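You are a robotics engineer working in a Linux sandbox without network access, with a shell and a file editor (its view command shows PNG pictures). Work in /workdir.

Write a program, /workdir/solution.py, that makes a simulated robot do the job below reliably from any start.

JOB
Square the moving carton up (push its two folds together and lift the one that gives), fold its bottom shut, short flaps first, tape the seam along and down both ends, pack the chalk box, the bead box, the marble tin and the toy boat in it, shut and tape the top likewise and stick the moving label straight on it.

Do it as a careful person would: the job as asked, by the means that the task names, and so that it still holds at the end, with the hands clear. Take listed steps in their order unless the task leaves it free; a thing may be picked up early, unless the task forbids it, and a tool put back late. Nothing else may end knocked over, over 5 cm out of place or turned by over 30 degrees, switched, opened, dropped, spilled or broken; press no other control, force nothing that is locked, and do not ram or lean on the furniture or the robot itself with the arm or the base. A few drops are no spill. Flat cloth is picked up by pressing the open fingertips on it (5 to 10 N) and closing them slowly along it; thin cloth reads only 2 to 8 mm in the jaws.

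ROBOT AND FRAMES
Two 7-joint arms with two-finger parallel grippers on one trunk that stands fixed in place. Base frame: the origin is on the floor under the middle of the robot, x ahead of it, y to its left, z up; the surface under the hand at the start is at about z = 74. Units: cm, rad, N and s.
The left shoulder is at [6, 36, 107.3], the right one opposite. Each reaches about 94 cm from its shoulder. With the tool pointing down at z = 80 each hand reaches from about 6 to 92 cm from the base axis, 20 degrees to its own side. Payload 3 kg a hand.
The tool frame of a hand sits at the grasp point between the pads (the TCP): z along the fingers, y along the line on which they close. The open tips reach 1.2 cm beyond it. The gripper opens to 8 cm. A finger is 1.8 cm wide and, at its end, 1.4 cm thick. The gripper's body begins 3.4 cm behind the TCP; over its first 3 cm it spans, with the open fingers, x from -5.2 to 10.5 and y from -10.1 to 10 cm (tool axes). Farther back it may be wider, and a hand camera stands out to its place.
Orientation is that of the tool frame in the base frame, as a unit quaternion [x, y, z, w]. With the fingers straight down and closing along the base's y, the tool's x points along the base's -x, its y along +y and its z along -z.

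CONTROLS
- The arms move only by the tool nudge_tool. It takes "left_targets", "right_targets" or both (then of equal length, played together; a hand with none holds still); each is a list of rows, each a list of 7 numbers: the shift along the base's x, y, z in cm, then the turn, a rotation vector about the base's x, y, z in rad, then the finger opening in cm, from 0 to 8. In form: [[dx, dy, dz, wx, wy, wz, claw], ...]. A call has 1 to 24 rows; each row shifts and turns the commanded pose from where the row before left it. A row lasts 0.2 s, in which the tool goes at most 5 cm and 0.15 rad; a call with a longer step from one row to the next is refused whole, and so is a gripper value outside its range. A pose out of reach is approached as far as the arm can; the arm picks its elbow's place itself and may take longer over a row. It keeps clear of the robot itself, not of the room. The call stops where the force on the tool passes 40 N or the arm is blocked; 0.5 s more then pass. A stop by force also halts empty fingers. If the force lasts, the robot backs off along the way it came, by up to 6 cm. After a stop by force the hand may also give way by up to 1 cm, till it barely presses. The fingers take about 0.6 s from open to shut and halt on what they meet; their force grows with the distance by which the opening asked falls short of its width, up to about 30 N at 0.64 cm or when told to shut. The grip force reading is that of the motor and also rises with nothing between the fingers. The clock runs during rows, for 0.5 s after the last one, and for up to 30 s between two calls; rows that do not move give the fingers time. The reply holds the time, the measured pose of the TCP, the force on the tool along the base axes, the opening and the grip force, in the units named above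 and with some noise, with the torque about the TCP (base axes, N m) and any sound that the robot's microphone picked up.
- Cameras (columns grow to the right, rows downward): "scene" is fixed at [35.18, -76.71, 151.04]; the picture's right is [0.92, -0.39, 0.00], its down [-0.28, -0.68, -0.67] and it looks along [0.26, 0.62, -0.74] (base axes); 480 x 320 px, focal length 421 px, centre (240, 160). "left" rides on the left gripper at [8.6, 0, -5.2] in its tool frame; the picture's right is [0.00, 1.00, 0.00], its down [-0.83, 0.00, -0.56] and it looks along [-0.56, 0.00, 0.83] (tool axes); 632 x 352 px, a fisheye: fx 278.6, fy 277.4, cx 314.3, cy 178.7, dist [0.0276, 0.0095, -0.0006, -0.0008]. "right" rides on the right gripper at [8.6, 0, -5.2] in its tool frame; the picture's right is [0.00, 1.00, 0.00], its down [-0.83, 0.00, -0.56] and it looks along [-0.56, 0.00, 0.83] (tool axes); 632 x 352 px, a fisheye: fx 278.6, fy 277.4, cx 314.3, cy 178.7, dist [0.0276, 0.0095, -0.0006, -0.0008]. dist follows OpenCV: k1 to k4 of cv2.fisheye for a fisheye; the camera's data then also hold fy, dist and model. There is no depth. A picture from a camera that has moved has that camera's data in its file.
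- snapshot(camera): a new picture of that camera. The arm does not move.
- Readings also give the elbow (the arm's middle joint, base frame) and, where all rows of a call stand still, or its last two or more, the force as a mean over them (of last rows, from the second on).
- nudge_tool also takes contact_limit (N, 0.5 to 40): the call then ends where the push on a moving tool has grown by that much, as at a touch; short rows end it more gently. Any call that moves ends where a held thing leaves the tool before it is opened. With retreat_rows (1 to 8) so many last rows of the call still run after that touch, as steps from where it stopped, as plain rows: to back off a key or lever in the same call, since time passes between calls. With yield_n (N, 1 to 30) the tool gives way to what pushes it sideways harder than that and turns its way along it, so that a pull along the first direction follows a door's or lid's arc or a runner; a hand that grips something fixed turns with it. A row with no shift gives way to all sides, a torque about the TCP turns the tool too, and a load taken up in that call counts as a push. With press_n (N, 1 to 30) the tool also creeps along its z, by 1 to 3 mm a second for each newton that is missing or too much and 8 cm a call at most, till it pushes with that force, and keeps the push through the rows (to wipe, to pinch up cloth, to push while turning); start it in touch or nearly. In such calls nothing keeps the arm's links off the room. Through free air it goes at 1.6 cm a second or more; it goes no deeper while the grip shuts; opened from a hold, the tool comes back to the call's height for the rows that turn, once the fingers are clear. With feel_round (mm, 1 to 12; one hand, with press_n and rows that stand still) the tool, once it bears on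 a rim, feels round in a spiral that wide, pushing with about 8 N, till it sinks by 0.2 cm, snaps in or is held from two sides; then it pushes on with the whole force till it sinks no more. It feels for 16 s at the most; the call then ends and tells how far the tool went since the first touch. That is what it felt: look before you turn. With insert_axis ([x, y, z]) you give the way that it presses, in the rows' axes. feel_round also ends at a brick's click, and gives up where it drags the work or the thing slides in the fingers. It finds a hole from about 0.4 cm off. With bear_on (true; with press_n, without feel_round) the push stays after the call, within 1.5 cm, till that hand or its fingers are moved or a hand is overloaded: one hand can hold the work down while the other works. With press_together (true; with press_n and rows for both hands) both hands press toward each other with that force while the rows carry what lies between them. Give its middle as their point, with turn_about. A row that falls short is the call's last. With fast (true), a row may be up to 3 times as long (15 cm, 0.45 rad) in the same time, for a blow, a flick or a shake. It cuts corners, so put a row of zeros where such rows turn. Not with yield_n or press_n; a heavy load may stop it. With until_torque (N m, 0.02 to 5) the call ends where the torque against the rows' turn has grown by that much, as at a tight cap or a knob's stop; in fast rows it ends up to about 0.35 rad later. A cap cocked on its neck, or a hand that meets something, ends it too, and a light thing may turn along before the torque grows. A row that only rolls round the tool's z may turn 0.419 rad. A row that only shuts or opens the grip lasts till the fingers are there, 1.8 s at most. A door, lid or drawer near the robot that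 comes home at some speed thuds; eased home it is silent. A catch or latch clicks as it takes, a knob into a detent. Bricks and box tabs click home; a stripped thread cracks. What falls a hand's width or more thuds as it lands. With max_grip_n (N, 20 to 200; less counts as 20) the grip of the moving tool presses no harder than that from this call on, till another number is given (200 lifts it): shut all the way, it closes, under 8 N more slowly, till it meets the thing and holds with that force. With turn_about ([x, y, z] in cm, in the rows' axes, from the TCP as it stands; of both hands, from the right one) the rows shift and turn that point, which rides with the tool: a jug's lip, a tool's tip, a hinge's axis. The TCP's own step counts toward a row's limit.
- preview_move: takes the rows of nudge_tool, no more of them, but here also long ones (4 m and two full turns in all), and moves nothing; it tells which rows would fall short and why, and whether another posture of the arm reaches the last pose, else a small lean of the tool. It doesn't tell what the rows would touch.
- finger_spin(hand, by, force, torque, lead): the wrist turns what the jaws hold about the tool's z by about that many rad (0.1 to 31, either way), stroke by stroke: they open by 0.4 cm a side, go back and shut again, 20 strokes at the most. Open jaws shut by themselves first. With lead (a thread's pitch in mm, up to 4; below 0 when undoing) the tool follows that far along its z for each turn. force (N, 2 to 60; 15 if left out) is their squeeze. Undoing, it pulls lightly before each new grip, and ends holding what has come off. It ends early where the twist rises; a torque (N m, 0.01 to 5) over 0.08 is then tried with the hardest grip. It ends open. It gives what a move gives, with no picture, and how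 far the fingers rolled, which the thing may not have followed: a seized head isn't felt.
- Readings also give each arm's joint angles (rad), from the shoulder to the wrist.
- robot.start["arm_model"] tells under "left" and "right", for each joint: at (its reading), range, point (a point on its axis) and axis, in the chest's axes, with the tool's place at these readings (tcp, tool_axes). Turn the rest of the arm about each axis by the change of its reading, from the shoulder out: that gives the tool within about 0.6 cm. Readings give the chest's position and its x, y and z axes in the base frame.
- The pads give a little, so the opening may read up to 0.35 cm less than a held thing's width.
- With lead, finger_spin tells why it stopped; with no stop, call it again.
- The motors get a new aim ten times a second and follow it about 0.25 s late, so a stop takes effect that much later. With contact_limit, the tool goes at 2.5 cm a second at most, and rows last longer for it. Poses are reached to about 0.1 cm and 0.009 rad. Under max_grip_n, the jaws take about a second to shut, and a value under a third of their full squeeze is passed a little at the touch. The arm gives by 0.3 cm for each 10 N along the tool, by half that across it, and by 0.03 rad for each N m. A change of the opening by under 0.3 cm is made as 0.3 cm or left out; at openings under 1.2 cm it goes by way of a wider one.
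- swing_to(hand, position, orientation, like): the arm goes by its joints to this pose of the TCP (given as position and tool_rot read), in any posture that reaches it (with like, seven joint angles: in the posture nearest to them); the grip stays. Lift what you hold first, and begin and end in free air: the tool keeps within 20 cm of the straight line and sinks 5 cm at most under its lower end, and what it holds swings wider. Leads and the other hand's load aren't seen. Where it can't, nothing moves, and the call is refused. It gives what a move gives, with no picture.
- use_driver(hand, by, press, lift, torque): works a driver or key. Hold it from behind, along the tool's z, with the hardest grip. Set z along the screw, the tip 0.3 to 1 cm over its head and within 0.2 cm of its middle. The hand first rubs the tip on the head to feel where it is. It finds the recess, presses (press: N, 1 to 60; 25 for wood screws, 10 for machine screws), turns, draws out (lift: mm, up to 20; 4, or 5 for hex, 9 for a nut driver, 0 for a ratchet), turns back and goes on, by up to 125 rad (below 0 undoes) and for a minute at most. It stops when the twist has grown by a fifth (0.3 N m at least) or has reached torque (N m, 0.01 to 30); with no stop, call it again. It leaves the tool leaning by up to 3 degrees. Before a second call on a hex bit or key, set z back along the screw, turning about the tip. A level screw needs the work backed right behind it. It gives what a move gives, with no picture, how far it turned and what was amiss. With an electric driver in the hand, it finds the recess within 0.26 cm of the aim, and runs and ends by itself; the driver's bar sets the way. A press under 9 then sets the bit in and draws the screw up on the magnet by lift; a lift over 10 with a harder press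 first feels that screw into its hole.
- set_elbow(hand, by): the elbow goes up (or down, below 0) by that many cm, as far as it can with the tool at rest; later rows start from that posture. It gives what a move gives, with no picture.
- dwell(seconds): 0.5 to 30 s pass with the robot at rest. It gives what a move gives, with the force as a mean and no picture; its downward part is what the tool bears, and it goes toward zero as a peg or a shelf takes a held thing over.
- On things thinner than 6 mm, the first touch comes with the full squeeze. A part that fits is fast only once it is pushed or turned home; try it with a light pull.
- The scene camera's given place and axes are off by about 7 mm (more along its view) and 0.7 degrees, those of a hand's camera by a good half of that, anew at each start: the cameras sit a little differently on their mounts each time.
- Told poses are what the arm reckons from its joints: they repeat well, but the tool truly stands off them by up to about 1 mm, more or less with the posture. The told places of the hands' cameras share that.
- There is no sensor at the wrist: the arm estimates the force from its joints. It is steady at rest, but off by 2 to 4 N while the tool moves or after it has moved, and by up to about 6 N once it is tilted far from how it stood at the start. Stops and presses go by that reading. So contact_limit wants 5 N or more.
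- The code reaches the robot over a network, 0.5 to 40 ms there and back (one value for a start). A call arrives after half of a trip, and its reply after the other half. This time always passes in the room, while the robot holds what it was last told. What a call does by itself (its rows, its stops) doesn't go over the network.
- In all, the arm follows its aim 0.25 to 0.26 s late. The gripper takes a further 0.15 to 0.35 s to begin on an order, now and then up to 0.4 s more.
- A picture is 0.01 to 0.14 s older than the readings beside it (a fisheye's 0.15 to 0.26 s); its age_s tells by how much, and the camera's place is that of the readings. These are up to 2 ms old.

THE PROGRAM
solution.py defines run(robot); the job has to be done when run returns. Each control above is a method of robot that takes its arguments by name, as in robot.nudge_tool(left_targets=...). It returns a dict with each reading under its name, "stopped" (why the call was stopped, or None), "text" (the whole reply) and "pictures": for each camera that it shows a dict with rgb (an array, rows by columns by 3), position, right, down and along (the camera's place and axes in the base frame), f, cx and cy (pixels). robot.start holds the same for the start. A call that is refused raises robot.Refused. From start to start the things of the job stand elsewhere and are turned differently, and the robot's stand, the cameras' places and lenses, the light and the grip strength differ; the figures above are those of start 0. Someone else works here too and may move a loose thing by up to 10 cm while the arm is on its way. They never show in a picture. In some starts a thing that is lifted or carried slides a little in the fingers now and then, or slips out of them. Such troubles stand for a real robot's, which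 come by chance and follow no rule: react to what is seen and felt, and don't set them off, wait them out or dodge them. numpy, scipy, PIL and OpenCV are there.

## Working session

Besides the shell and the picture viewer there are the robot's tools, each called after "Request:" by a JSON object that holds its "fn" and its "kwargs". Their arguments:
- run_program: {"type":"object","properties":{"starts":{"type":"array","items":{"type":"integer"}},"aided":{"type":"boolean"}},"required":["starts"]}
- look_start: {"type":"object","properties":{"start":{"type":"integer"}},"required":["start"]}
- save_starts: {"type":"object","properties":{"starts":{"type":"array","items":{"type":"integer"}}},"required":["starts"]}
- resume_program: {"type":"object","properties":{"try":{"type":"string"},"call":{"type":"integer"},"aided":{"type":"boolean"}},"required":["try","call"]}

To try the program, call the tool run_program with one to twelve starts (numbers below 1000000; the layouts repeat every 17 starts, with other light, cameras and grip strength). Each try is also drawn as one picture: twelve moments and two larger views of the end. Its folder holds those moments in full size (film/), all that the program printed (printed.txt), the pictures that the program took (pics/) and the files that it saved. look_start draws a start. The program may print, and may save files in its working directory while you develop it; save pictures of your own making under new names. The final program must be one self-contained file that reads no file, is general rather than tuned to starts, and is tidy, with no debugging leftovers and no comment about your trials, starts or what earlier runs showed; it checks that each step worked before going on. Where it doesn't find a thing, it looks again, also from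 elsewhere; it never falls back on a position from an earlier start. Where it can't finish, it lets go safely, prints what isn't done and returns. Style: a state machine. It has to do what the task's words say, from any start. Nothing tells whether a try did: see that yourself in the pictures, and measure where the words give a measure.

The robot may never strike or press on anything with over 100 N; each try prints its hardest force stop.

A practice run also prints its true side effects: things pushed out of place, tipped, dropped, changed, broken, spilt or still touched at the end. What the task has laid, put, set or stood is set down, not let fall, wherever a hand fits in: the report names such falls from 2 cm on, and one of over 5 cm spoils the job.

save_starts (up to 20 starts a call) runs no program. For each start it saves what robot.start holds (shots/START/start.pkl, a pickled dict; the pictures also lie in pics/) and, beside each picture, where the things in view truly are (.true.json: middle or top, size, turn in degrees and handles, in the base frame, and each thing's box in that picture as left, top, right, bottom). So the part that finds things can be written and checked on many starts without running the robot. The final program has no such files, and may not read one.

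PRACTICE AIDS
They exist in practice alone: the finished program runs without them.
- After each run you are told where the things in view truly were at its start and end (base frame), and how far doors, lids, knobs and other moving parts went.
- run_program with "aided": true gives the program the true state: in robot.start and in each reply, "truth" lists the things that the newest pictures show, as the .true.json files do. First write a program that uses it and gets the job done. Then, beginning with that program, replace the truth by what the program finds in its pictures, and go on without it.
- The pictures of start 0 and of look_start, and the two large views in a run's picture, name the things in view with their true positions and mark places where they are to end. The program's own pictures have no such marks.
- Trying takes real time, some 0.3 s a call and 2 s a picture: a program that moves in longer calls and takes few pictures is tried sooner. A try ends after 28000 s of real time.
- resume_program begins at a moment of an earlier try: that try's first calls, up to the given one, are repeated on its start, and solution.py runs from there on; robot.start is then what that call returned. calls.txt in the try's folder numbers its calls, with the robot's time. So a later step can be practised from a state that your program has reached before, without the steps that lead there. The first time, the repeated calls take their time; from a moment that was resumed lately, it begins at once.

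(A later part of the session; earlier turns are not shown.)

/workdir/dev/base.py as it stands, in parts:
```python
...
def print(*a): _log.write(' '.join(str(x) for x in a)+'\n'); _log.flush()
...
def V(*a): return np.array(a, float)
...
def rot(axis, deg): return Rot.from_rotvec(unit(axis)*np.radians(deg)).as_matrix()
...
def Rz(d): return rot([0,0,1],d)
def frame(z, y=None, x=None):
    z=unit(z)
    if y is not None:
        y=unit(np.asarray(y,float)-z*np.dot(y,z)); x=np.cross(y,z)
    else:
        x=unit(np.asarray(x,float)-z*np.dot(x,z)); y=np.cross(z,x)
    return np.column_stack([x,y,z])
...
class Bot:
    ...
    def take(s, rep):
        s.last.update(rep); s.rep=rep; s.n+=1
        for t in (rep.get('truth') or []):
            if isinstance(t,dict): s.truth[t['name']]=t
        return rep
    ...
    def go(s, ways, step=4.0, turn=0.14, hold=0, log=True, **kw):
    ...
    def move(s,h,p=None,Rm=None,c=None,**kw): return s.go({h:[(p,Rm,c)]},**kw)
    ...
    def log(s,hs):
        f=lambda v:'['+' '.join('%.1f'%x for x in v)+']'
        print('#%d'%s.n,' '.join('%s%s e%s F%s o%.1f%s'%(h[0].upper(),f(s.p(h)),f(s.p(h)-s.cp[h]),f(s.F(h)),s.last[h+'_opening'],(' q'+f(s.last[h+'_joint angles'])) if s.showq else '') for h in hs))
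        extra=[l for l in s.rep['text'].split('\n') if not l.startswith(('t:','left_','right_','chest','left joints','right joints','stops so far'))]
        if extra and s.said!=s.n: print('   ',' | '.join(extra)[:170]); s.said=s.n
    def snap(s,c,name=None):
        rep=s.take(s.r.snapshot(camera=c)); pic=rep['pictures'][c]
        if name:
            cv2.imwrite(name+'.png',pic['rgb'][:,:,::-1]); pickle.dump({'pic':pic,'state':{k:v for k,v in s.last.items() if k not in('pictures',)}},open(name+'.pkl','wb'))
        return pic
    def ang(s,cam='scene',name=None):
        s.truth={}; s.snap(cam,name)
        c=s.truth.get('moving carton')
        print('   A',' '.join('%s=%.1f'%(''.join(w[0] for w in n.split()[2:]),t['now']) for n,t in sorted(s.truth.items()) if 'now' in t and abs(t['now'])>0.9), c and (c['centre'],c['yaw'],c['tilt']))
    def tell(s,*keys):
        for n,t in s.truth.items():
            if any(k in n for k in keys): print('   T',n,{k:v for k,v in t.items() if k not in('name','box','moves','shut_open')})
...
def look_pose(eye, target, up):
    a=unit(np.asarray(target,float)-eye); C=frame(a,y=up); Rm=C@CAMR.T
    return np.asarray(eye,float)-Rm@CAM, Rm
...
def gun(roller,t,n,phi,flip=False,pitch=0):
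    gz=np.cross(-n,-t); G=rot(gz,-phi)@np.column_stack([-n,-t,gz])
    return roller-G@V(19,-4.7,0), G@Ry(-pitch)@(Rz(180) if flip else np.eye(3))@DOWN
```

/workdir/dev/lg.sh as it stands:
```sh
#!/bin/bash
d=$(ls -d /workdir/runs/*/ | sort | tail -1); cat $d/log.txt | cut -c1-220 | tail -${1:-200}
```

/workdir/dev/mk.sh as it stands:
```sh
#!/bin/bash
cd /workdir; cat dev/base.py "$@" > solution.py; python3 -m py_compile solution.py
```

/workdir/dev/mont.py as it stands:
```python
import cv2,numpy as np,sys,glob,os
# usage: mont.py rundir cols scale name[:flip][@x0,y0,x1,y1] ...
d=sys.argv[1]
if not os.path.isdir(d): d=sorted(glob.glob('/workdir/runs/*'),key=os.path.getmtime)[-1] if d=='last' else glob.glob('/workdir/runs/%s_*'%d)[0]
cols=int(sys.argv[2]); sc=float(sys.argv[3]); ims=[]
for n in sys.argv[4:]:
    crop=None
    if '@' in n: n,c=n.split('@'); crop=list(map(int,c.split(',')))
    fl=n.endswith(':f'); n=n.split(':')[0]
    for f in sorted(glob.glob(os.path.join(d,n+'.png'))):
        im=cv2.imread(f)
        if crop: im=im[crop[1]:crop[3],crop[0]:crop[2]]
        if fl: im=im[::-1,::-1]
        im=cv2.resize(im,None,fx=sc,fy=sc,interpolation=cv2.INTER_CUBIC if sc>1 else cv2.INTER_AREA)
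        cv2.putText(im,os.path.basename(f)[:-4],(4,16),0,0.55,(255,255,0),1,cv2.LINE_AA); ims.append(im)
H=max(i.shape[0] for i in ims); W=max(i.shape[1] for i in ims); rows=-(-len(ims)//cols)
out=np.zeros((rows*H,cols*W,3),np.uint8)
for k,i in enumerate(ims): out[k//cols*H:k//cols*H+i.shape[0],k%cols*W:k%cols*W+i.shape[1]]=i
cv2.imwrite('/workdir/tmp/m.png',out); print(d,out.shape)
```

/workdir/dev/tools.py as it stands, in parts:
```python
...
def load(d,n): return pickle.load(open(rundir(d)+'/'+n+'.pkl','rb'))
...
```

```bash
cd /workdir; python3 dev/mont.py 014 2 1.0 a0 a761 b54 c; ls shots/5 shots/5/pics; python3 - <<'E'
import json,glob
for f in glob.glob('shots/5/**/*.true.json',recursive=True):
    if 'scene' in f:
        d=json.load(open(f))
        print(type(d))
        for t in (d if isinstance(d,list) else d.get('things',d)): print(t)
E
```

```text
/workdir/runs/014_start5 (704, 1264, 3)
shots/5:
pics
start.pkl

shots/5/pics:
000_left.json
000_left.png
000_left.true.json
000_right.json
000_right.png
000_right.true.json
000_scene.json
000_scene.png
000_scene.true.json
<class 'dict'>
{'name': 'moving carton', 'centre': [53.4, -5.2, 74.2], 'size': [22.0, 10.1, 0.4], 'yaw': -92.0, 'tilt': 0, 'foot_top_z': [74.0, 74.3]}
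{'name': 'chalk box', 'centre': [66.5, 39.9, 76.4], 'size': [9.2, 5.4, 2.6], 'yaw': 172.0, 'tilt': 0, 'foot_top_z': [75.1, 77.7], 'box': [200, 40, 225, 57]}
{'name': 'moving carton inside', 'top': [48.9, -5.1, 81.8], 'size': [20.8, 13.8], 'yaw': -92.0}
{'name': 'bead box', 'centre': [44.7, 33.2, 76.8], 'size': [7.8, 5.0, 3.4], 'yaw': 172.0, 'tilt': 0, 'foot_top_z': [75.1, 78.5], 'box': [152, 63, 172, 71]}
{'name': 'marble tin', 'centre': [54.9, 32.6, 76.8], 'size': [5.4, 5.4, 3.5], 'yaw': 85.0, 'tilt': 0, 'foot_top_z': [75.1, 78.6], 'box': [182, 58, 196, 65]}
{'name': 'toy boat', 'centre': [51.0, 41.6, 77.0], 'size': [10.2, 4.0, 3.9], 'yaw': 171.0, 'tilt': 0, 'foot_top_z': [75.1, 79.0], 'box': [161, 48, 187, 60]}
{'name': 'moving label', 'centre': [63.4, -58.9, 82.6], 'size': [7.6, 11.4, 0.0], 'yaw': -91.0, 'tilt': 0, 'foot_top_z': [82.5, 82.7], 'box': [281, 260, 330, 299]}
{'name': 'moving carton back top flap', 'centre': [61.8, -20.5, 75.1], 'handles': [[64.8, -20.6, 75.1]], 'moves': 'turns', 'axis': [0.03, 1.0, 0.0], 'pivot': [58.0, -20.4, 75.1], 'now': 0.0, 'shut_open': [90.0, 0.0], 'box': [232, 149, 273, 209]}
{'name': 'moving carton back wall', 'centre': [52.9, -20.2, 75.1], 'moves': 'turns', 'axis': [-1.0, 0.03, 0.0], 'pivot': [52.6, -31.2, 74.9], 'now': 178.0, 'shut_open': [90.0, 0.0], 'box': [202, 153, 251, 218]}
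{'name': 'red tape gun', 'centre': [56.6, -42.5, 78.0], 'size': [30.7, 12.5, 5.8], 'yaw': -1.0, 'tilt': 0, 'foot_top_z': [75.1, 80.9], 'handles': [[47.2, -44.0, 78.0]], 'box': [211, 212, 317, 263]}
{'name': 'moving carton back bottom flap', 'centre': [44.0, -20.0, 75.1], 'handles': [[41.0, -23.4, 75.1]], 'moves': 'turns', 'axis': [-0.03, -1.0, 0.0], 'pivot': [47.9, -20.1, 75.1], 'now': 0.0, 'shut_open': [90.0, 0.0], 'box': [180, 162, 219, 224]}
{'name': 'moving carton front top flap', 'centre': [62.2, -5.5, 74.2], 'handles': [[65.2, -5.6, 74.2]], 'moves': 'turns', 'axis': [-0.03, -1.0, 0.0], 'pivot': [58.4, -5.4, 74.2], 'now': 0.0, 'shut_open': [90.0, 0.0]}
{'name': 'small yellow play board', 'centre': [56.1, 31.1, 74.5], 'size': [30.0, 35.0, 1.1], 'yaw': 85.0, 'tilt': 0, 'foot_top_z': [74.0, 75.1], 'box': [144, 39, 240, 105]}
{'name': 'moving carton left top flap', 'centre': [62.0, -2.0, 74.8], 'handles': [[64.9, -2.1, 74.8]], 'moves': 'turns', 'axis': [0.03, 1.0, -0.03], 'pivot': [58.1, -1.9, 74.8], 'now': 0.0, 'shut_open': [90.0, 0.0], 'box': [219, 120, 251, 153]}
{'name': 'moving carton left wall', 'centre': [53.5, -1.7, 74.8], 'moves': 'turns', 'axis': [-1.0, 0.03, 0.0], 'pivot': [53.2, -9.2, 74.9], 'now': 2.0, 'shut_open': [90.0, 0.0], 'box': [193, 121, 230, 160]}
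{'name': 'small brown play board', 'centre': [56.6, -51.0, 74.5], 'size': [30.0, 35.0, 1.1], 'yaw': -91.0, 'tilt': 0, 'foot_top_z': [74.0, 75.1], 'box': [198, 208, 346, 320]}
```

View /workdir/tmp/m.png

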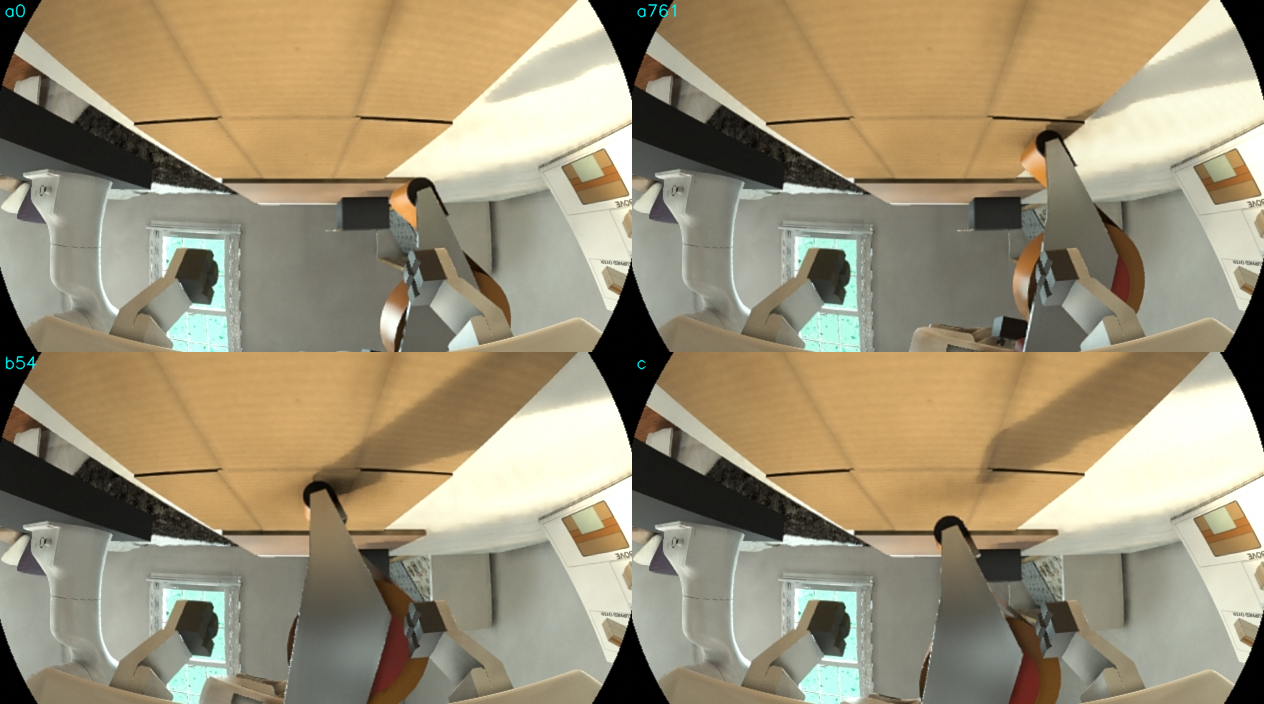

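```bash
cd /workdir; python3 dev/mont.py 014 3 3.0 a0:f@360,150,500,300 a761:f@360,100,500,250 c:f@260,130,400,280; cp tmp/m.png tmp/m1.png; python3 dev/mont.py 013 2 1.0 g0 g1 g2 g3 g4 g5
```

```text
/workdir/runs/014_start5 (450, 1260, 3)
/workdir/runs/013_start5 (1056, 1264, 3)
```

View /workdir/tmp/m1.png

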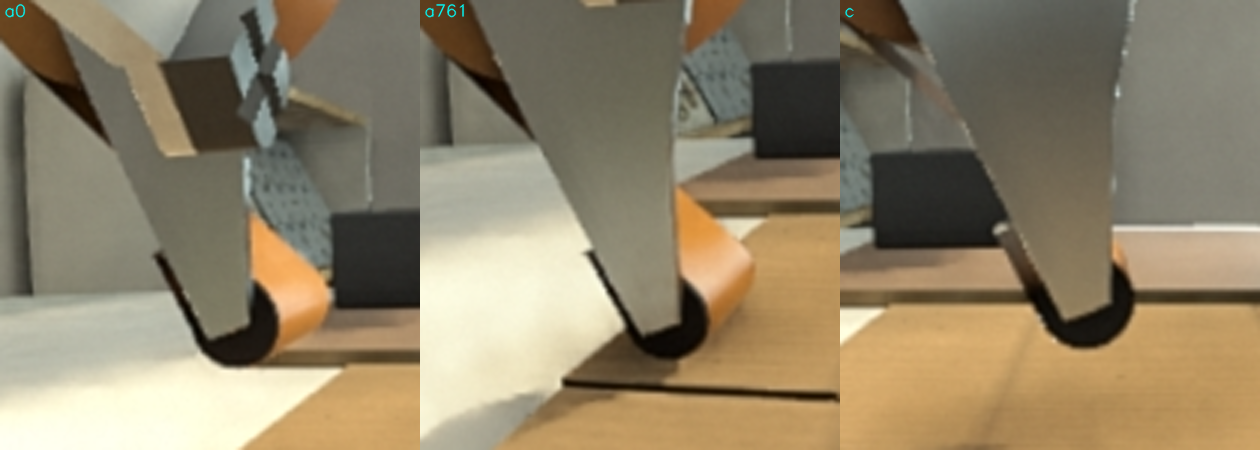

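View /workdir/tmp/m.png

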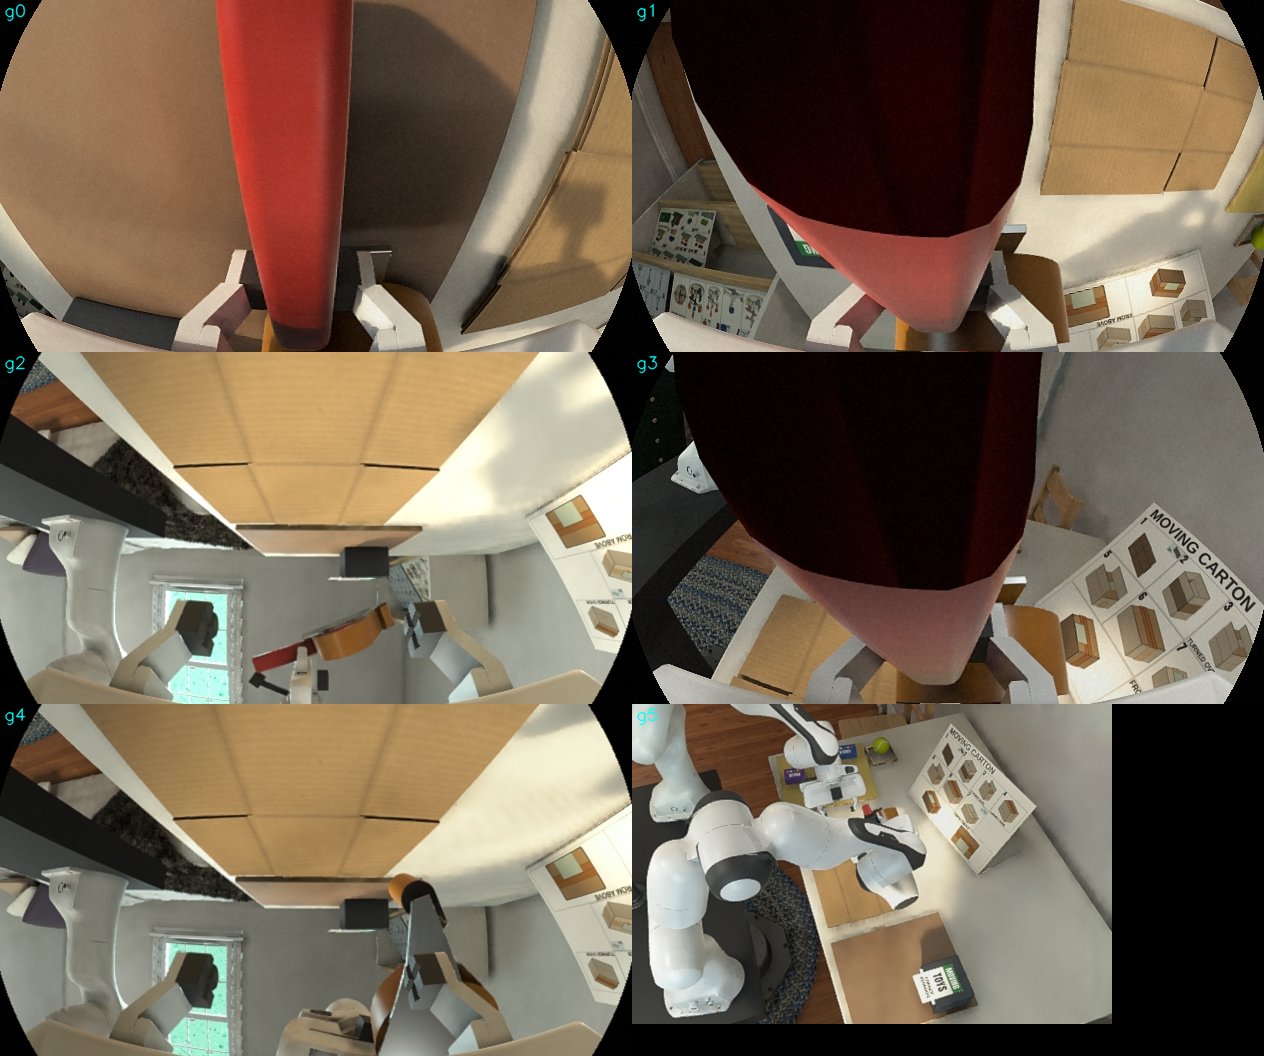

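```bash
cd /workdir; cat > dev/e1.py <<'E'
def run(robot):
    b=Bot(robot); b.claw[R]=0
    p,Rm=look_pose(V(52,8,86),V(52,-14,76.5),V(0,0,1))
    b.move(L,p+V(0,0,0),Rm)
    T,N=V(-1,0,0),V(0,0,1)
    def at(x,z,phi,name=None,**kw):
        b.move(R,*gun(V(x,-14,z),T,N,phi,pitch=21),hold=3,**kw); print('     tq',b.last['right_wrist_torque'])
        if name: b.snap(L,name)
    at(57,80,0)
    at(57,77,0)
    for z in (76.2,75.9,75.6): at(57,z,0,step=0.3)
    b.take(robot.dwell(seconds=2)); b.log([R])
    at(50,75.6,0,'a',step=0.5)
    at(50,78,0,'b',step=0.5)
    at(57,78,25)
    for z in (76.2,75.9,75.6): at(57,z,25,step=0.3)
    at(50,75.6,25,'c',step=0.5)
    at(50,78,25,'d',step=0.5)
    at(57,78,38)
    for z in (76.2,75.9,75.6): at(57,z,38,step=0.3)
    at(50,75.6,38,'e',step=0.5)
    at(50,78,38,'f',step=0.5)
    b.snap('scene','s'); b.tell('gun')
E
dev/mk.sh dev/e1.py
```

```text
(no output)
```

Request:
{"fn": "resume_program", "kwargs": {"try": "013_start5", "call": 14, "aided": true}}

```text
start 5: the program ran to its end; ended at 65 s after 28 calls; force stops 0; side effects: tape gun is still touched; picture: runs/015_start5/film.png
truly, at the start (base frame, cm): moving carton middle [53.4, -5.2, 74.2], turned -92.0 degrees; chalk box middle [66.5, 39.9, 76.4], turned 172.0 degrees; moving carton inside top [48.9, -5.1, 81.8], turned -92.0 degrees; bead box middle [44.7, 33.2, 76.8], turned 172.0 degrees; marble tin middle [54.9, 32.6, 76.8], turned 85.0 degrees; toy boat middle [51.0, 41.6, 77.0], turned 171.0 degrees; moving label middle [63.4, -58.9, 82.6], turned -91.0 degrees; moving carton back top flap middle [61.8, -20.5, 75.1], turned to 0.0 degrees (shut 90.0, open 0.0); moving carton back wall middle [52.9, -20.2, 75.1], turned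 to 178.0 degrees (shut 90.0, open 0.0); red tape gun middle [56.6, -42.5, 78.0], turned -1.0 degrees; moving carton back bottom flap middle [44.0, -20.0, 75.1], turned to 0.0 degrees (shut 90.0, open 0.0); moving carton front top flap middle [62.2, -5.5, 74.2], turned to 0.0 degrees (shut 90.0, open 0.0); small yellow play board middle [56.1, 31.1, 74.5], turned 85.0 degrees; moving carton left top flap middle [62.0, -2.0, 74.8], turned to 0.0 degrees (shut 90.0, open 0.0); moving carton left wall middle [53.5, -1.7, 74.8], turned to 2.0 degrees (shut 90.0, open 0.0); small brown play board middle [56.6, -51.0, 74.5], turned -91.0 degrees
truly, at the end (base frame, cm): moving carton middle [53.3, -5.2, 74.2], turned -92.0 degrees; chalk box middle [66.5, 39.9, 76.4], turned 172.0 degrees; moving carton inside top [48.9, -5.1, 81.8], turned -92.0 degrees; moving label middle [63.4, -58.9, 82.6], turned -91.0 degrees; red tape gun middle [63.7, -13.8, 85.1], turned 180.0 degrees; moving carton left wall middle [53.4, -1.7, 74.8], turned to 2.0 degrees (shut 90.0, open 0.0); moving carton left bottom flap middle [45.0, -1.5, 74.8], turned to 0.0 degrees (shut 90.0, open 0.0); moving carton front bottom flap middle [44.5, -5.0, 74.2], turned to 0.1 degrees (shut 90.0, open 0.0); moving carton left top flap middle [61.9, -2.0, 74.9], turned to -0.6 degrees (shut 90.0, open 0.0); moving carton front top flap middle [62.2, -5.5, 74.2], turned to 0.9 degrees (shut 90.0, open 0.0); moving carton back top flap middle [61.8, -20.5, 75.1], turned to 0.5 degrees (shut 90.0, open 0.0); moving carton back wall middle [52.9, -20.2, 75.1], turned to 178.0 degrees (shut 90.0, open 0.0); moving carton back bottom flap middle [44.0, -20.0, 75.1], turned to 0.0 degrees (shut 90.0, open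 0.0); moving carton leaflet middle [97.2, -5.1, 87.3], turned -78.0 degrees; small yellow play board middle [56.1, 31.1, 74.5], turned 85.0 degrees; small brown play board middle [56.6, -51.0, 74.5], turned -91.0 degrees
truly, parts that move: moving carton back top flap turns from 90 (shut) to 0 (open) degrees: 0 at the start, 0 to 0.7 on the way, 0.5 at the end; moving carton back wall turns from 90 (shut) to 0 (open) degrees: 178 at the start, 178 to 178 on the way, 178 at the end; moving carton back bottom flap turns from 90 (shut) to 0 (open) degrees: 0 at the start, 0 to 0 on the way, 0 at the end; moving carton front top flap turns from 90 (shut) to 0 (open) degrees: 0 at the start, 0 to 0.9 on the way, 0.9 at the end; moving carton left top flap turns from 90 (shut) to 0 (open) degrees: 0 at the start, -0.6 to 0 on the way, -0.6 at the end; moving carton left wall turns from 90 (shut) to 0 (open) degrees: 2 at the start, 2 to 2 on the way, 2 at the end; moving carton left bottom flap turns from 90 (shut) to 0 (open) degrees: 0 at the start, 0 to 0 on the way, 0 at the end; moving carton front bottom flap turns from 90 (shut) to 0 (open) degrees: 0 at the start, 0 to 0.1 on the way, 0.1 at the end
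```

```bash
cd /workdir; dev/lg.sh; python3 dev/mont.py last 3 1.6 a:f@190,90,450,270 c:f@190,90,450,270 e:f@190,90,450,270 b:f@190,90,450,270 d:f@190,90,450,270 f:f@190,90,450,270
```

```text
#1 L[52.0 -1.9 86.2] e[0.0 0.1 -0.0] F[0.3 2.3 -0.4] o8.0
#2 R[61.7 -14.0 99.0] e[-0.0 -0.0 0.0] F[0.7 -0.2 -2.9] o2.2
     tq [-0.47, -0.23, -0.27]
#3 R[61.7 -14.0 96.0] e[-0.0 -0.0 0.0] F[0.6 0.4 -2.0] o2.2
     tq [-0.55, -0.23, -0.31]
#4 R[61.7 -14.1 95.5] e[0.0 -0.1 0.3] F[2.4 0.5 7.5] o2.2
     tq [-0.43, -0.08, -0.01]
#5 R[61.8 -14.0 95.5] e[0.1 -0.0 0.6] F[2.8 0.0 12.2] o2.2
     tq [-0.52, 0.0, 0.0]
#6 R[61.9 -14.1 95.5] e[0.2 -0.1 0.9] F[3.7 -1.4 19.0] o2.2
     tq [-0.41, 0.19, 0.09]
#7 R[61.9 -14.1 95.5] e[0.2 -0.1 0.9] F[3.8 -1.5 18.8] o2.2
#8 R[54.9 -14.0 95.4] e[0.2 -0.0 0.8] F[3.1 1.3 20.4] o2.2
     tq [-0.28, 0.11, -0.31]
#10 R[54.7 -14.0 97.0] e[-0.0 0.0 -0.0] F[-1.0 -1.5 -3.9] o2.2
     tq [-0.12, -0.29, -0.42]
#12 R[69.2 -14.1 93.2] e[-0.1 -0.1 0.0] F[1.2 -0.2 -1.6] o2.2
     tq [-0.4, -0.35, -0.18]
#13 R[69.2 -14.0 91.7] e[-0.0 -0.0 0.2] F[0.9 0.9 6.6] o2.2
     tq [-0.56, 0.28, -0.22]
#14 R[69.3 -14.0 91.4] e[0.0 -0.0 0.2] F[-0.1 -0.1 4.6] o2.3
     tq [-0.35, 0.33, -0.4]
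#15 R[69.3 -14.0 91.0] e[-0.0 -0.0 0.2] F[2.1 1.3 3.5] o2.4
     tq [-0.32, 0.42, -0.22]
#16 R[62.2 -14.1 90.9] e[-0.1 -0.1 0.1] F[1.5 -2.0 3.9] o2.4
     tq [-0.22, 0.21, -0.29]
#18 R[62.3 -14.0 93.2] e[-0.0 -0.0 -0.0] F[0.8 -0.5 -1.4] o2.2
     tq [-0.48, -0.57, -0.19]
#20 R[72.4 -14.0 90.0] e[-0.0 0.0 -0.1] F[2.2 -2.2 -2.6] o2.2
     tq [-0.37, -0.49, -0.12]
#21 R[72.3 -14.0 88.4] e[-0.1 -0.0 0.1] F[1.2 -0.5 3.7] o2.3
     tq [-0.28, 0.23, -0.16]
#22 R[72.4 -14.0 88.3] e[-0.0 -0.0 0.3] F[0.6 -0.7 8.0] o2.3
     tq [-0.36, 0.29, -0.23]
#23 R[72.5 -14.1 88.2] e[0.1 -0.1 0.6] F[2.3 -0.8 11.4] o2.3
     tq [-0.23, 0.43, -0.14]
#24 R[65.6 -13.9 88.6] e[0.2 0.1 1.0] F[2.2 -1.0 20.4] o2.4
     tq [0.06, -0.07, -0.23]
#26 R[65.3 -14.0 90.1] e[-0.1 -0.0 0.0] F[0.3 1.2 -2.9] o2.2
     tq [-0.38, -0.49, -0.23]
   T red tape gun {'centre': [63.7, -13.8, 85.1], 'size': [30.7, 12.5, 5.8], 'yaw': 180.0, 'tilt': 90, 'foot_top_z': [69.2, 101.0], 'handles': [[68.0, -13.8, 93.5]]}
/workdir/runs/015_start5 (576, 1248, 3)
```

View /workdir/tmp/m.png

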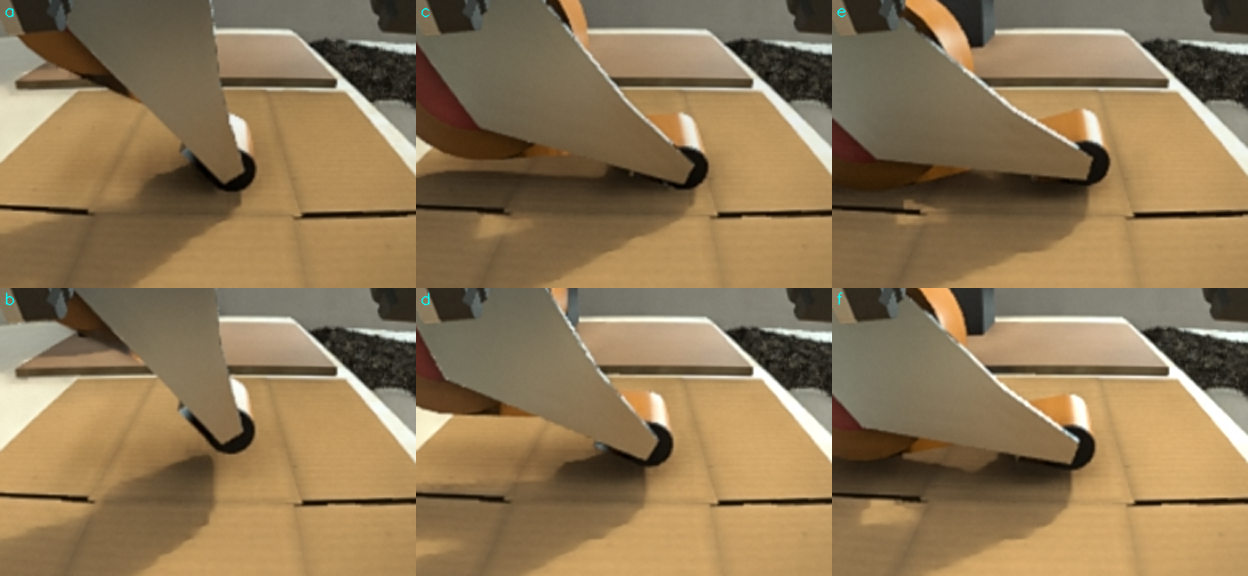

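```bash
cd /workdir; for r in 010 011 012; do echo == $r; sed -n '/^def run/,$p' runs/${r}_start5/solution.py; done | tail -75; cat runs/011_start5/log.txt | cut -c1-200 | tail -30
```

```text
== 010
def run(robot):
    b=Bot(robot)
    c=b.truth['moving carton']; o=V(*c['centre'][:2],74); Y=Rz(c['yaw']); e1,e2,up=Y.T
    W=lambda a,z,d=0: o+a*e1+z*up+d*e2
    RL=frame(-up,x=-e1); RR=frame(-up,x=e1)
    b.go({L:[(W(-13.2,16),RL,5),(W(-13.2,3),)],R:[(W(28.2,16),RR,5),(W(28.2,3),)]})
    def sq(): return (b.F(R)-b.F(L))@e1/2
    b.go({L:[(W(-12.9,1.3),),(W(-12.0,1.3),)],R:[(W(28,1.3),),(W(27,1.3),)]},step=1,hold=2,log=False)
    def at(th,s):
        t=np.radians(th)
        b.go({L:[(W(-11.9+s-0.35*np.sin(t),1.3),)],R:[(W(11.9+15*np.cos(t)+.35*np.sin(t)-s,1.3+15*(np.sin(t)-0.035)),)]},step=0.15 if th<12 else 0.5,hold=2); b.ang('scene','a%d'%th)
    for th,s in ((2,1.0),(5,1.0),(10,.7),(15,.4),(25,.3),(35,.3),(45,.3)): at(th,s)
    b.snap(L,'l1'); b.snap(R,'r1')
    b.by(R,3*e1,step=0.3,hold=3); b.ang('scene','rel')
    b.by(R,3*e1,step=0.3,hold=3); b.ang('scene','rel2')
    b.take(robot.dwell(seconds=10)); b.ang()
== 011
def run(robot):
    b=Bot(robot)
    c=b.truth['moving carton']; o=V(*c['centre'][:2],74); Y=Rz(c['yaw']); e1,e2,up=Y.T
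    W=lambda a,z,d=0: o+a*e1+z*up+d*e2
    RL=frame(-up,x=-e1); RR=frame(-up,x=e1)
    b.go({L:[(W(-13.2,16),RL,5),(W(-13.2,3),)],R:[(W(28.2,16),RR,5),(W(28.2,3),)]})
    def both(d,**kw): b.go({L:[(b.cp[L]+d*e1,)],R:[(b.cp[R]-d*e1,)]},**kw)
    def sq(): return (b.F(R)-b.F(L))@e1/2
    def angle():
        b.truth={}; b.snap('scene'); t=b.truth
        a=[t[n]['now'] for n in('moving carton left wall','moving carton right wall') if n in t]+[180-t[n]['now'] for n in('moving carton back wall',) if n in t]
        return max(a)
    def trial(tl,tr,zl,zr):
        Rl=rot(e2,-tl)@RL; Rr=rot(e2,tr)@RR   # positive: leaning away from the carton
        off=lambda Rm:Rm@V(-0.9,0,1.2)
        b.go({L:[(W(-12,2)-off(Rl),Rl),(W(-12,zl)-off(Rl),),(W(-11.1,zl)-off(Rl),)],R:[(W(27.2,2)-off(Rr),Rr),(W(27.2,zr)-off(Rr),),(W(26.1,zr)-off(Rr),)]},step=1,hold=2,log=False)
        both(0.4,step=0.15,hold=2,log=False); b.by(R,0.3*up,step=0.1,log=False); out=[]; tot=0.4
        for i in range(7):
            a=angle(); out.append('%.0fN:%.1f'%(sq(),a))
            if a>2.7 or sq()>30: break
            both(0.17,step=0.1,hold=2,log=False); tot+=.17
        lean=lambda h,s:np.degrees(np.arcsin(s*b.R(h)[:,2]@e1))
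        print((tl,tr,zl,zr),' '.join(out),'lean %.1f %.1f'%(lean(L,1),lean(R,-1)),'z %.2f %.2f'%((b.p(L)+b.R(L)@V(-.9,0,1.2))[2]-74,(b.p(R)+b.R(R)@V(-.9,0,1.2))[2]-74),b.F(L),b.F(R))
        b.by(R,-0.3*up,step=0.3,log=False)
        both(-tot-0.8,step=0.3,log=False)
        b.go({L:[(W(-13.2,3),RL)],R:[(W(28.2,3),RR)]},step=1,log=False); a=angle()
        if a>2.05: print('  stays',a)
    for t in [(0,0,.15,.15),(3,0,.25,.15),(0,5,.15,.8),(3,5,.25,.8),(7,5,.33,.8),(2,2,.2,.2),(2,-2,.2,.2),(7,10,.38,.9),(4,10,.3,.7)]: trial(*t)
== 012
def run(robot):
    b=Bot(robot)
    c=b.truth['moving carton']; o=V(*c['centre'][:2],74); Y=Rz(c['yaw']); e1,e2,up=Y.T
    W=lambda a,z,d=0: o+a*e1+z*up+d*e2
    RL=frame(-up,x=-e1); RR=rot(e2,5)@RL
    EL=V(-.9,0,1.2); ER=V(.9,0,1.2)
    tl=lambda a,z,Rm=RL:(W(a,z)-Rm@EL,Rm,5); tr=lambda a,z,Rm=RR:(W(a,z)-Rm@ER,Rm,5)
    b.go({L:[tl(-12,16),tl(-12,2)],R:[tr(27,16),tr(27,2)]})
    b.go({L:[tl(-12,.15),tl(-11.1,.15)],R:[tr(27,.8),tr(26.1,.8)]},step=1,hold=2,log=False)
    def at(th,s,dz=0,Rl=RL):
        t=np.radians(th)
        b.go({L:[tl(-11+s-0.35*np.sin(t),.15 if Rl is RL else .15+1.8*abs(Rl[:,2]@e1),Rl)],R:[tr(11+15*np.cos(t)+.35*np.sin(t)-s,0.28+15*np.sin(t)-dz)]},step=0.12 if th<7 else 0.5,hold=2); b.ang('scene','a%d'%th)
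    for th,s,dz in ((2,1.1,0),(5,1.1,0),(10,.7,0),(15,.4,0),(25,.2,0),(35,.1,.3),(45,.1,.6)): at(th,s,dz)
    b.snap(L,'l1'); b.snap(R,'r1')
    for th in (40,30,20,10): at(th,-.2 if th>10 else -2,.6)
    b.take(robot.dwell(seconds=10)); b.ang()
#1 L[53.9 8.0 77.0] e[0.0 0.0 0.0] F[0.6 1.3 1.3] o5.0 R[52.3 -33.4 77.1] e[-0.1 -0.0 0.1] F[0.3 1.9 2.2] o5.0
(0, 0, 0.15, 0.15) 6N:2.0 10N:2.0 14N:2.0 16N:2.0 20N:3.1 lean -0.8 -0.2 z 0.17 0.46 [ 2.3 22.2  6. ] [ -1.2 -18.1   1. ]
(3, 0, 0.25, 0.15) 6N:2.0 9N:2.0 13N:2.0 17N:2.0 19N:2.0 23N:3.0 lean 2.5 -0.3 z 0.17 0.50 [ 3.5 24.7  5. ] [ -0.2 -21.5   0.9]
(0, 5, 0.15, 0.8) 4N:2.0 8N:2.0 11N:2.9 lean -0.2 4.5 z 0.18 1.13 [-0.4 12.   1.1] [-1.6 -9.5  1.7]
(3, 5, 0.25, 0.8) 3N:2.0 6N:2.0 11N:2.0 14N:2.0 18N:2.0 21N:2.2 25N:2.2 lean 2.4 4.4 z 0.19 1.20 [ 1.7 30.6  4.5] [  0.3 -27.8   1.7]
(7, 5, 0.33, 0.8) 1N:2.0 4N:2.0 8N:2.0 11N:2.0 14N:2.0 18N:2.0 22N:2.1 lean 6.4 4.5 z 0.25 1.18 [ 0.5 25.8  5.6] [  0.4 -23.4   0.3]
(2, 2, 0.2, 0.2) -0N:2.0 2N:2.0 6N:2.0 10N:2.0 13N:2.0 17N:2.0 22N:2.0 lean 1.4 1.4 z 0.16 0.56 [ 0.2 25.9  6.3] [  0.2 -22.5   1. ]
(2, -2, 0.2, 0.2) 0N:2.0 0N:2.0 3N:2.0 8N:2.0 10N:2.0 15N:2.0 18N:2.0 lean 1.3 -2.4 z 0.11 0.54 [ 1.  21.8  4.2] [ -0.5 -19.3   1.2]
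(7, 10, 0.38, 0.9) 2N:2.0 2N:2.0 2N:2.0 3N:2.0 2N:2.0 4N:2.0 5N:2.0 lean 6.7 9.7 z 0.44 1.44 [ 0.6 10.7  2.6] [-0.2 -3.9  6.7]
(4, 10, 0.3, 0.7) 1N:2.0 1N:2.0 1N:2.0 1N:2.0 1N:2.0 2N:2.0 4N:2.0 lean 4.1 9.3 z 0.32 1.34 [0.6 5.  2.5] [ 0.1 -2.9  7.6]
```

```bash
cd /workdir; cat > dev/e1.py <<'E'
def run(robot):
    b=Bot(robot)
    c=b.truth['moving carton']; o=V(*c['centre'][:2],74); Y=Rz(c['yaw']); e1,e2,up=Y.T
    W=lambda a,z,d=0: o+a*e1+z*up+d*e2
    RL=frame(-up,x=-e1); RR=rot(e2,5)@RL
    EL=V(-.9,0,1.2); ER=V(.9,0,1.2)
    HULL=np.array([[-.9,0,1.2],[-3.2,0,-3.4],[-5.2,0,-4],[-5.2,0,-7.5]])
    tl=lambda a,z,Rm=RL:(W(a,z)-Rm@EL,Rm,5); tr=lambda a,z,Rm=RR:(W(a,z)-Rm@ER,Rm,5)
    b.go({L:[tl(-12,16),tl(-12,2)],R:[tr(27,16),tr(27,2)]})
    b.go({L:[tl(-12,.15),tl(-11.1,.15)],R:[tr(27,.8),tr(26.1,.8)]},step=1,hold=2,log=False)
    def poses(th,s,dz,gap=0):
        t=np.radians(th); lam=np.interp(th,[35,70],[0,24]); Rl=rot(e2,-lam)@RL
        z=.15+1.8*np.sin(np.radians(lam))+(0.2 if lam else 0); a=-11-.35*np.sin(t)
        n=-np.sin(t)*e1+np.cos(t)*up
        P=W(a,z)+(HULL[1:]-EL)@Rl.T; d=((P-W(-11,.35))@n-.35).min()
        if d<0: a+=d/np.sin(t)
        cx=11+15*np.cos(t)+.35*np.sin(t)+(dz*np.tan(t-np.pi/2) if th>90 else 0)
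        return tl(a+s-gap,z,Rl),tr(cx-s+gap,0.28+15*np.sin(t)-dz)
    def path(pts,step,name=None):
        ps=[poses(*p) for p in pts]
        b.go({L:[p[0] for p in ps],R:[p[1] for p in ps]},step=step,hold=2); b.ang('scene',name)
    path([(2,1.1,0),(5,1.1,0)],.12)
    path([(10,.8,0),(15,.55,0),(25,.35,.2),(35,.2,.5),(45,.1,.9)],.5,'a45')
    path([(55,.1,1.2),(65,.1,1.5),(75,.1,1.5)],.7,'a75')
    path([(85,.1,1.5),(95,.1,1.5)],.7,'a95')
    path([(105,.1,1.5),(115,.1,1.5)],.7,'a115')
    b.snap(L,'l1'); b.snap(R,'r1')
    path([(105,0,1.5),(95,0,1.5),(85,0,1.5),(80,0,1.5,1)],.7,'a80')
    b.take(robot.dwell(seconds=5)); b.ang()
E
dev/mk.sh dev/e1.py
```

```text
(no output)
```

Request:
{"fn": "run_program", "kwargs": {"starts": [5], "aided": true}}

```text
start 5: the program ran to its end; ended at 29 s after 18 calls; force stops 2, the hardest at 40 N; side effects: carton right is still touched; carton back is still touched; carton left is still touched; picture: runs/016_start5/film.png
truly, at the start (base frame, cm): moving carton middle [53.4, -5.2, 74.2], turned -92.0 degrees; chalk box middle [66.5, 39.9, 76.4], turned 172.0 degrees; moving carton inside top [48.9, -5.1, 81.8], turned -92.0 degrees; bead box middle [44.7, 33.2, 76.8], turned 172.0 degrees; marble tin middle [54.9, 32.6, 76.8], turned 85.0 degrees; toy boat middle [51.0, 41.6, 77.0], turned 171.0 degrees; moving label middle [63.4, -58.9, 82.6], turned -91.0 degrees; moving carton back top flap middle [61.8, -20.5, 75.1], turned to 0.0 degrees (shut 90.0, open 0.0); moving carton back wall middle [52.9, -20.2, 75.1], turned to 178.0 degrees (shut 90.0, open 0.0); red tape gun middle [56.6, -42.5, 78.0], turned -1.0 degrees; moving carton back bottom flap middle [44.0, -20.0, 75.1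], turned to 0.0 degrees (shut 90.0, open 0.0); moving carton front top flap middle [62.2, -5.5, 74.2], turned to 0.0 degrees (shut 90.0, open 0.0); small yellow play board middle [56.1, 31.1, 74.5], turned 85.0 degrees; moving carton left top flap middle [62.0, -2.0, 74.8], turned to 0.0 degrees (shut 90.0, open 0.0); moving carton left wall middle [53.5, -1.7, 74.8], turned to 2.0 degrees (shut 90.0, open 0.0); small brown play board middle [56.6, -51.0, 74.5], turned -91.0 degrees
truly, at the end (base frame, cm): moving carton middle [53.5, -4.2, 74.2], turned -92.0 degrees; chalk box middle [66.5, 39.9, 76.4], turned 172.0 degrees; moving label middle [63.4, -58.9, 82.6], turned -91.0 degrees; moving carton left wall middle [53.9, 8.1, 81.8], turned to 98.2 degrees (shut 90.0, open 0.0); moving carton right wall middle [53.1, -14.3, 81.8], turned to 98.2 degrees (shut 90.0, open 0.0); moving carton left bottom flap middle [45.5, 8.4, 81.8], turned to 0.0 degrees (shut 90.0, open 0.0); moving carton left top flap middle [62.4, 7.8, 81.8], turned to 0.0 degrees (shut 90.0, open 0.0); moving carton right top flap middle [61.6, -14.6, 81.8], turned to -0.0 degrees (shut 90.0, open 0.0); moving carton back wall middle [53.6, -2.0, 89.4], turned to 81.8 degrees (shut 90.0, open 0.0); moving carton right bottom flap middle [44.7, -14.0, 81.8], turned to -0.0 degrees (shut 90.0, open 0.0); moving carton back top flap middle [62.5, -2.3, 89.4], turned to 0.0 degrees (shut 90.0, open 0.0); moving carton back bottom flap middle [44.7, -1.7, 89.4], turned to 0.0 degrees (shut 90.0, open 0.0); moving carton front bottom flap middle [44.6, -3.9, 74.2], turned to 0.1 degrees (shut 90.0, open 0.0); moving carton front top flap middle [62.4, -4.5, 74.2], turned to 0.2 degrees (shut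 90.0, open 0.0); small yellow play board middle [56.1, 31.1, 74.5], turned 85.0 degrees; red tape gun middle [56.6, -42.5, 78.0], turned -1.0 degrees
truly, parts that move: moving carton back top flap turns from 90 (shut) to 0 (open) degrees: 0 at the start, 0 to 0 on the way, 0 at the end; moving carton back wall turns from 90 (shut) to 0 (open) degrees: 178 at the start, 81.1 to 178 on the way, 81.8 at the end; moving carton back bottom flap turns from 90 (shut) to 0 (open) degrees: 0 at the start, 0 to 0 on the way, 0 at the end; moving carton front top flap turns from 90 (shut) to 0 (open) degrees: 0 at the start, 0 to 0.2 on the way, 0.2 at the end; moving carton left top flap turns from 90 (shut) to 0 (open) degrees: 0 at the start, 0 to 0 on the way, 0 at the end; moving carton left wall turns from 90 (shut) to 0 (open) degrees: 2 at the start, 2 to 98.9 on the way, 98.2 at the end; moving carton left bottom flap turns from 90 (shut) to 0 (open) degrees: 0 at the start, 0 to 0 on the way, 0 at the end; moving carton front bottom flap turns from 90 (shut) to 0 (open) degrees: 0 at the start, 0 to 0.1 on the way, 0.1 at the end
```

```bash
cd /workdir; dev/lg.sh; python3 dev/mont.py last 3 0.9 a45 a75 a95 a115 a80 r1
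```

```text
#1 L[53.7 7.7 77.2] e[-0.1 -0.0 -0.0] F[0.6 1.2 1.4] o5.0 R[52.5 -33.2 77.1] e[0.0 0.0 -0.0] F[0.9 2.2 2.7] o5.0
#3 L[53.9 6.7 75.3] e[0.1 1.1 -0.0] F[0.7 27.5 7.4] o5.0 R[52.5 -32.0 76.7] e[0.0 -1.0 -0.0] F[-0.6 -22.9 1.5] o5.0
   A bw=174.9 lw=5.1 ([53.4, -5.2, 74.2], -92.0, 0)
#5 L[53.8 7.2 75.5] e[-0.0 0.3 -0.1] F[1.1 10.2 0.2] o5.0 R[52.6 -28.3 85.2] e[-0.0 -0.3 0.1] F[-0.9 -6.3 5.6] o5.0
   A bw=138.9 lw=41.1 ([53.3, -4.9, 74.3], -92.0, 1)
#7 L[53.9 7.7 75.9] e[0.0 0.4 0.1] F[2.0 10.1 0.3] o5.0 R[53.0 -21.6 89.5] e[0.2 -0.3 1.2] F[-5.4 -11.1 27.6] o5.0
   A bw=106.7 lw=73.3 rw=73.3 ([53.4, -4.6, 74.7], -92.0, 3)
#9 L[53.7 9.9 75.9] e[-0.2 0.1 0.1] F[3.7 2.1 -0.5] o5.0 R[53.2 -16.1 90.4] e[0.2 0.1 1.6] F[-3.8 -3.1 35.8] o5.0
   A bw=88.5 lw=91.5 rw=91.5 ([53.5, -4.6, 74.2], -92.0, 0)
#11 L[53.9 10.9 75.8] e[0.0 0.0 0.0] F[1.9 3.3 -0.1] o5.0 R[53.4 -14.2 90.4] e[0.0 0.0 0.0] F[-0.1 -1.4 4.1] o5.0
    stopped in row 5 (right hand): the force on the tool passed its limit at 40 N (the readings are from after the stop); the commanded pose is now the measured one
   A bw=81.2 lw=98.8 rw=98.8 ([53.4, -4.5, 74.2], -92.0, 0)
#15 L[54.0 11.2 75.7] e[0.0 0.0 0.0] F[2.7 4.0 -0.1] o5.0 R[53.5 -14.0 90.4] e[0.0 0.0 0.0] F[0.5 -0.7 7.0] o5.0
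    stopped in row 5 (right hand): the force on the tool passed its limit at 40 N (the readings are from after the stop); the commanded pose is now the measured one
   A bw=81.8 lw=98.2 rw=98.2 ([53.5, -4.2, 74.2], -92.0, 0)
   A bw=81.8 lw=98.2 rw=98.2 ([53.5, -4.2, 74.2], -92.0, 0)
/workdir/runs/016_start5 (634, 1707, 3)
```

View /workdir/tmp/m.png

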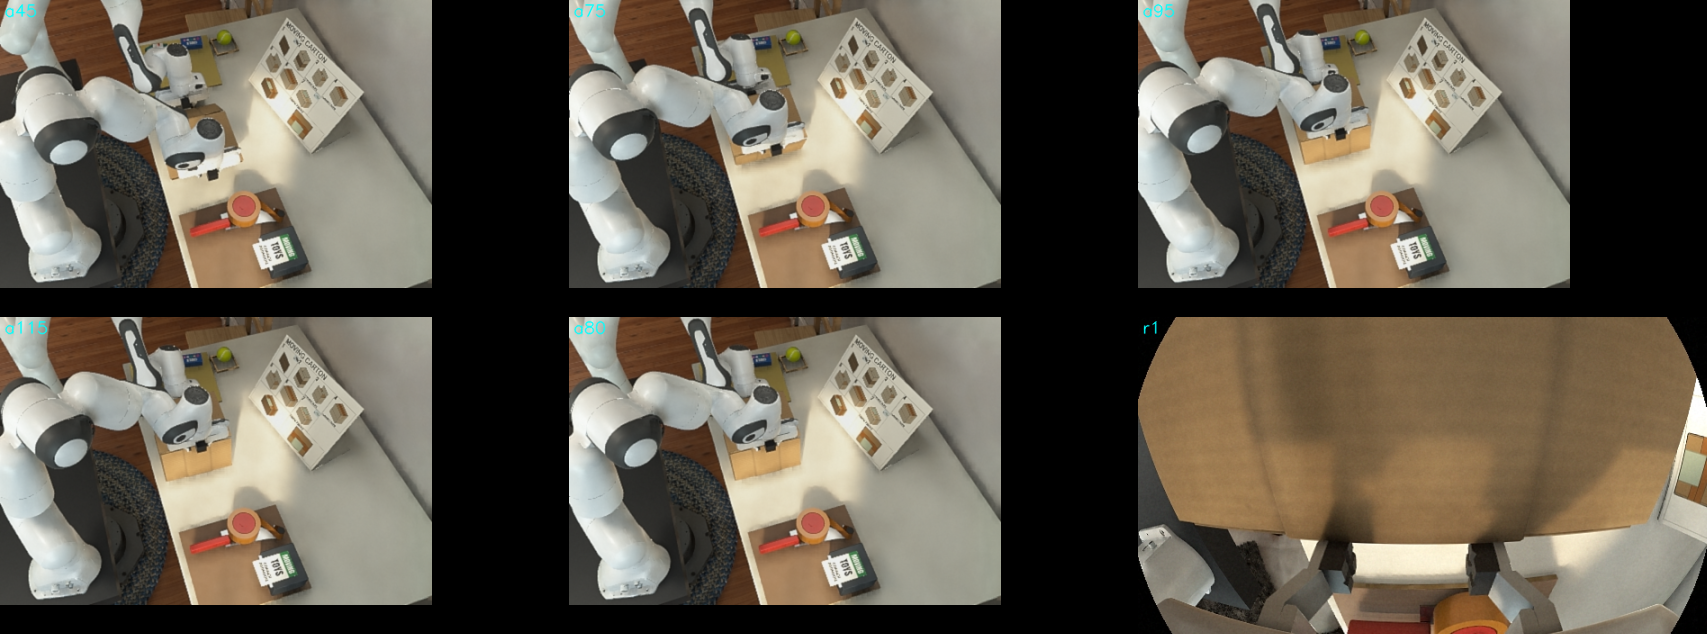

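```bash
cd /workdir; python3 - <<'E'
s=open('dev/e1.py').read()
i=s.index("    path([(2,1.1,0)")
s=s[:i]+'''    path([(2,1.1,0),(5,1.1,0)],.12)
    path([(10,.8,0),(15,.55,0),(25,.35,0),(35,.2,0),(45,.1,0)],.5,'a45')
    path([(35,0,0),(25,0,0),(14,0,0,.3),(12,0,0,.8),(12,0,1.8,.8)],.7)
    path([(14,0,1.8),(20,.2,1.8),(30,.2,1.8),(45,.2,1.8)],.7)
    path([(55,.1,1.8),(65,.1,1.8),(75,.1,1.8)],.7,'a75')
    path([(85,.1,1.8),(95,.1,1.8)],.7,'a95')
    path([(105,.1,1.8),(115,.1,1.8)],.7,'a115')
    b.snap(L,'l1'); b.snap(R,'r1')
    path([(105,0,1.8),(95,0,1.8),(85,0,1.8),(80,0,1.8,1)],.7,'a80')
    b.take(robot.dwell(seconds=5)); b.ang()
'''
open('dev/e1.py','w').write(s)
E
dev/mk.sh dev/e1.py
```

```text
(no output)
```

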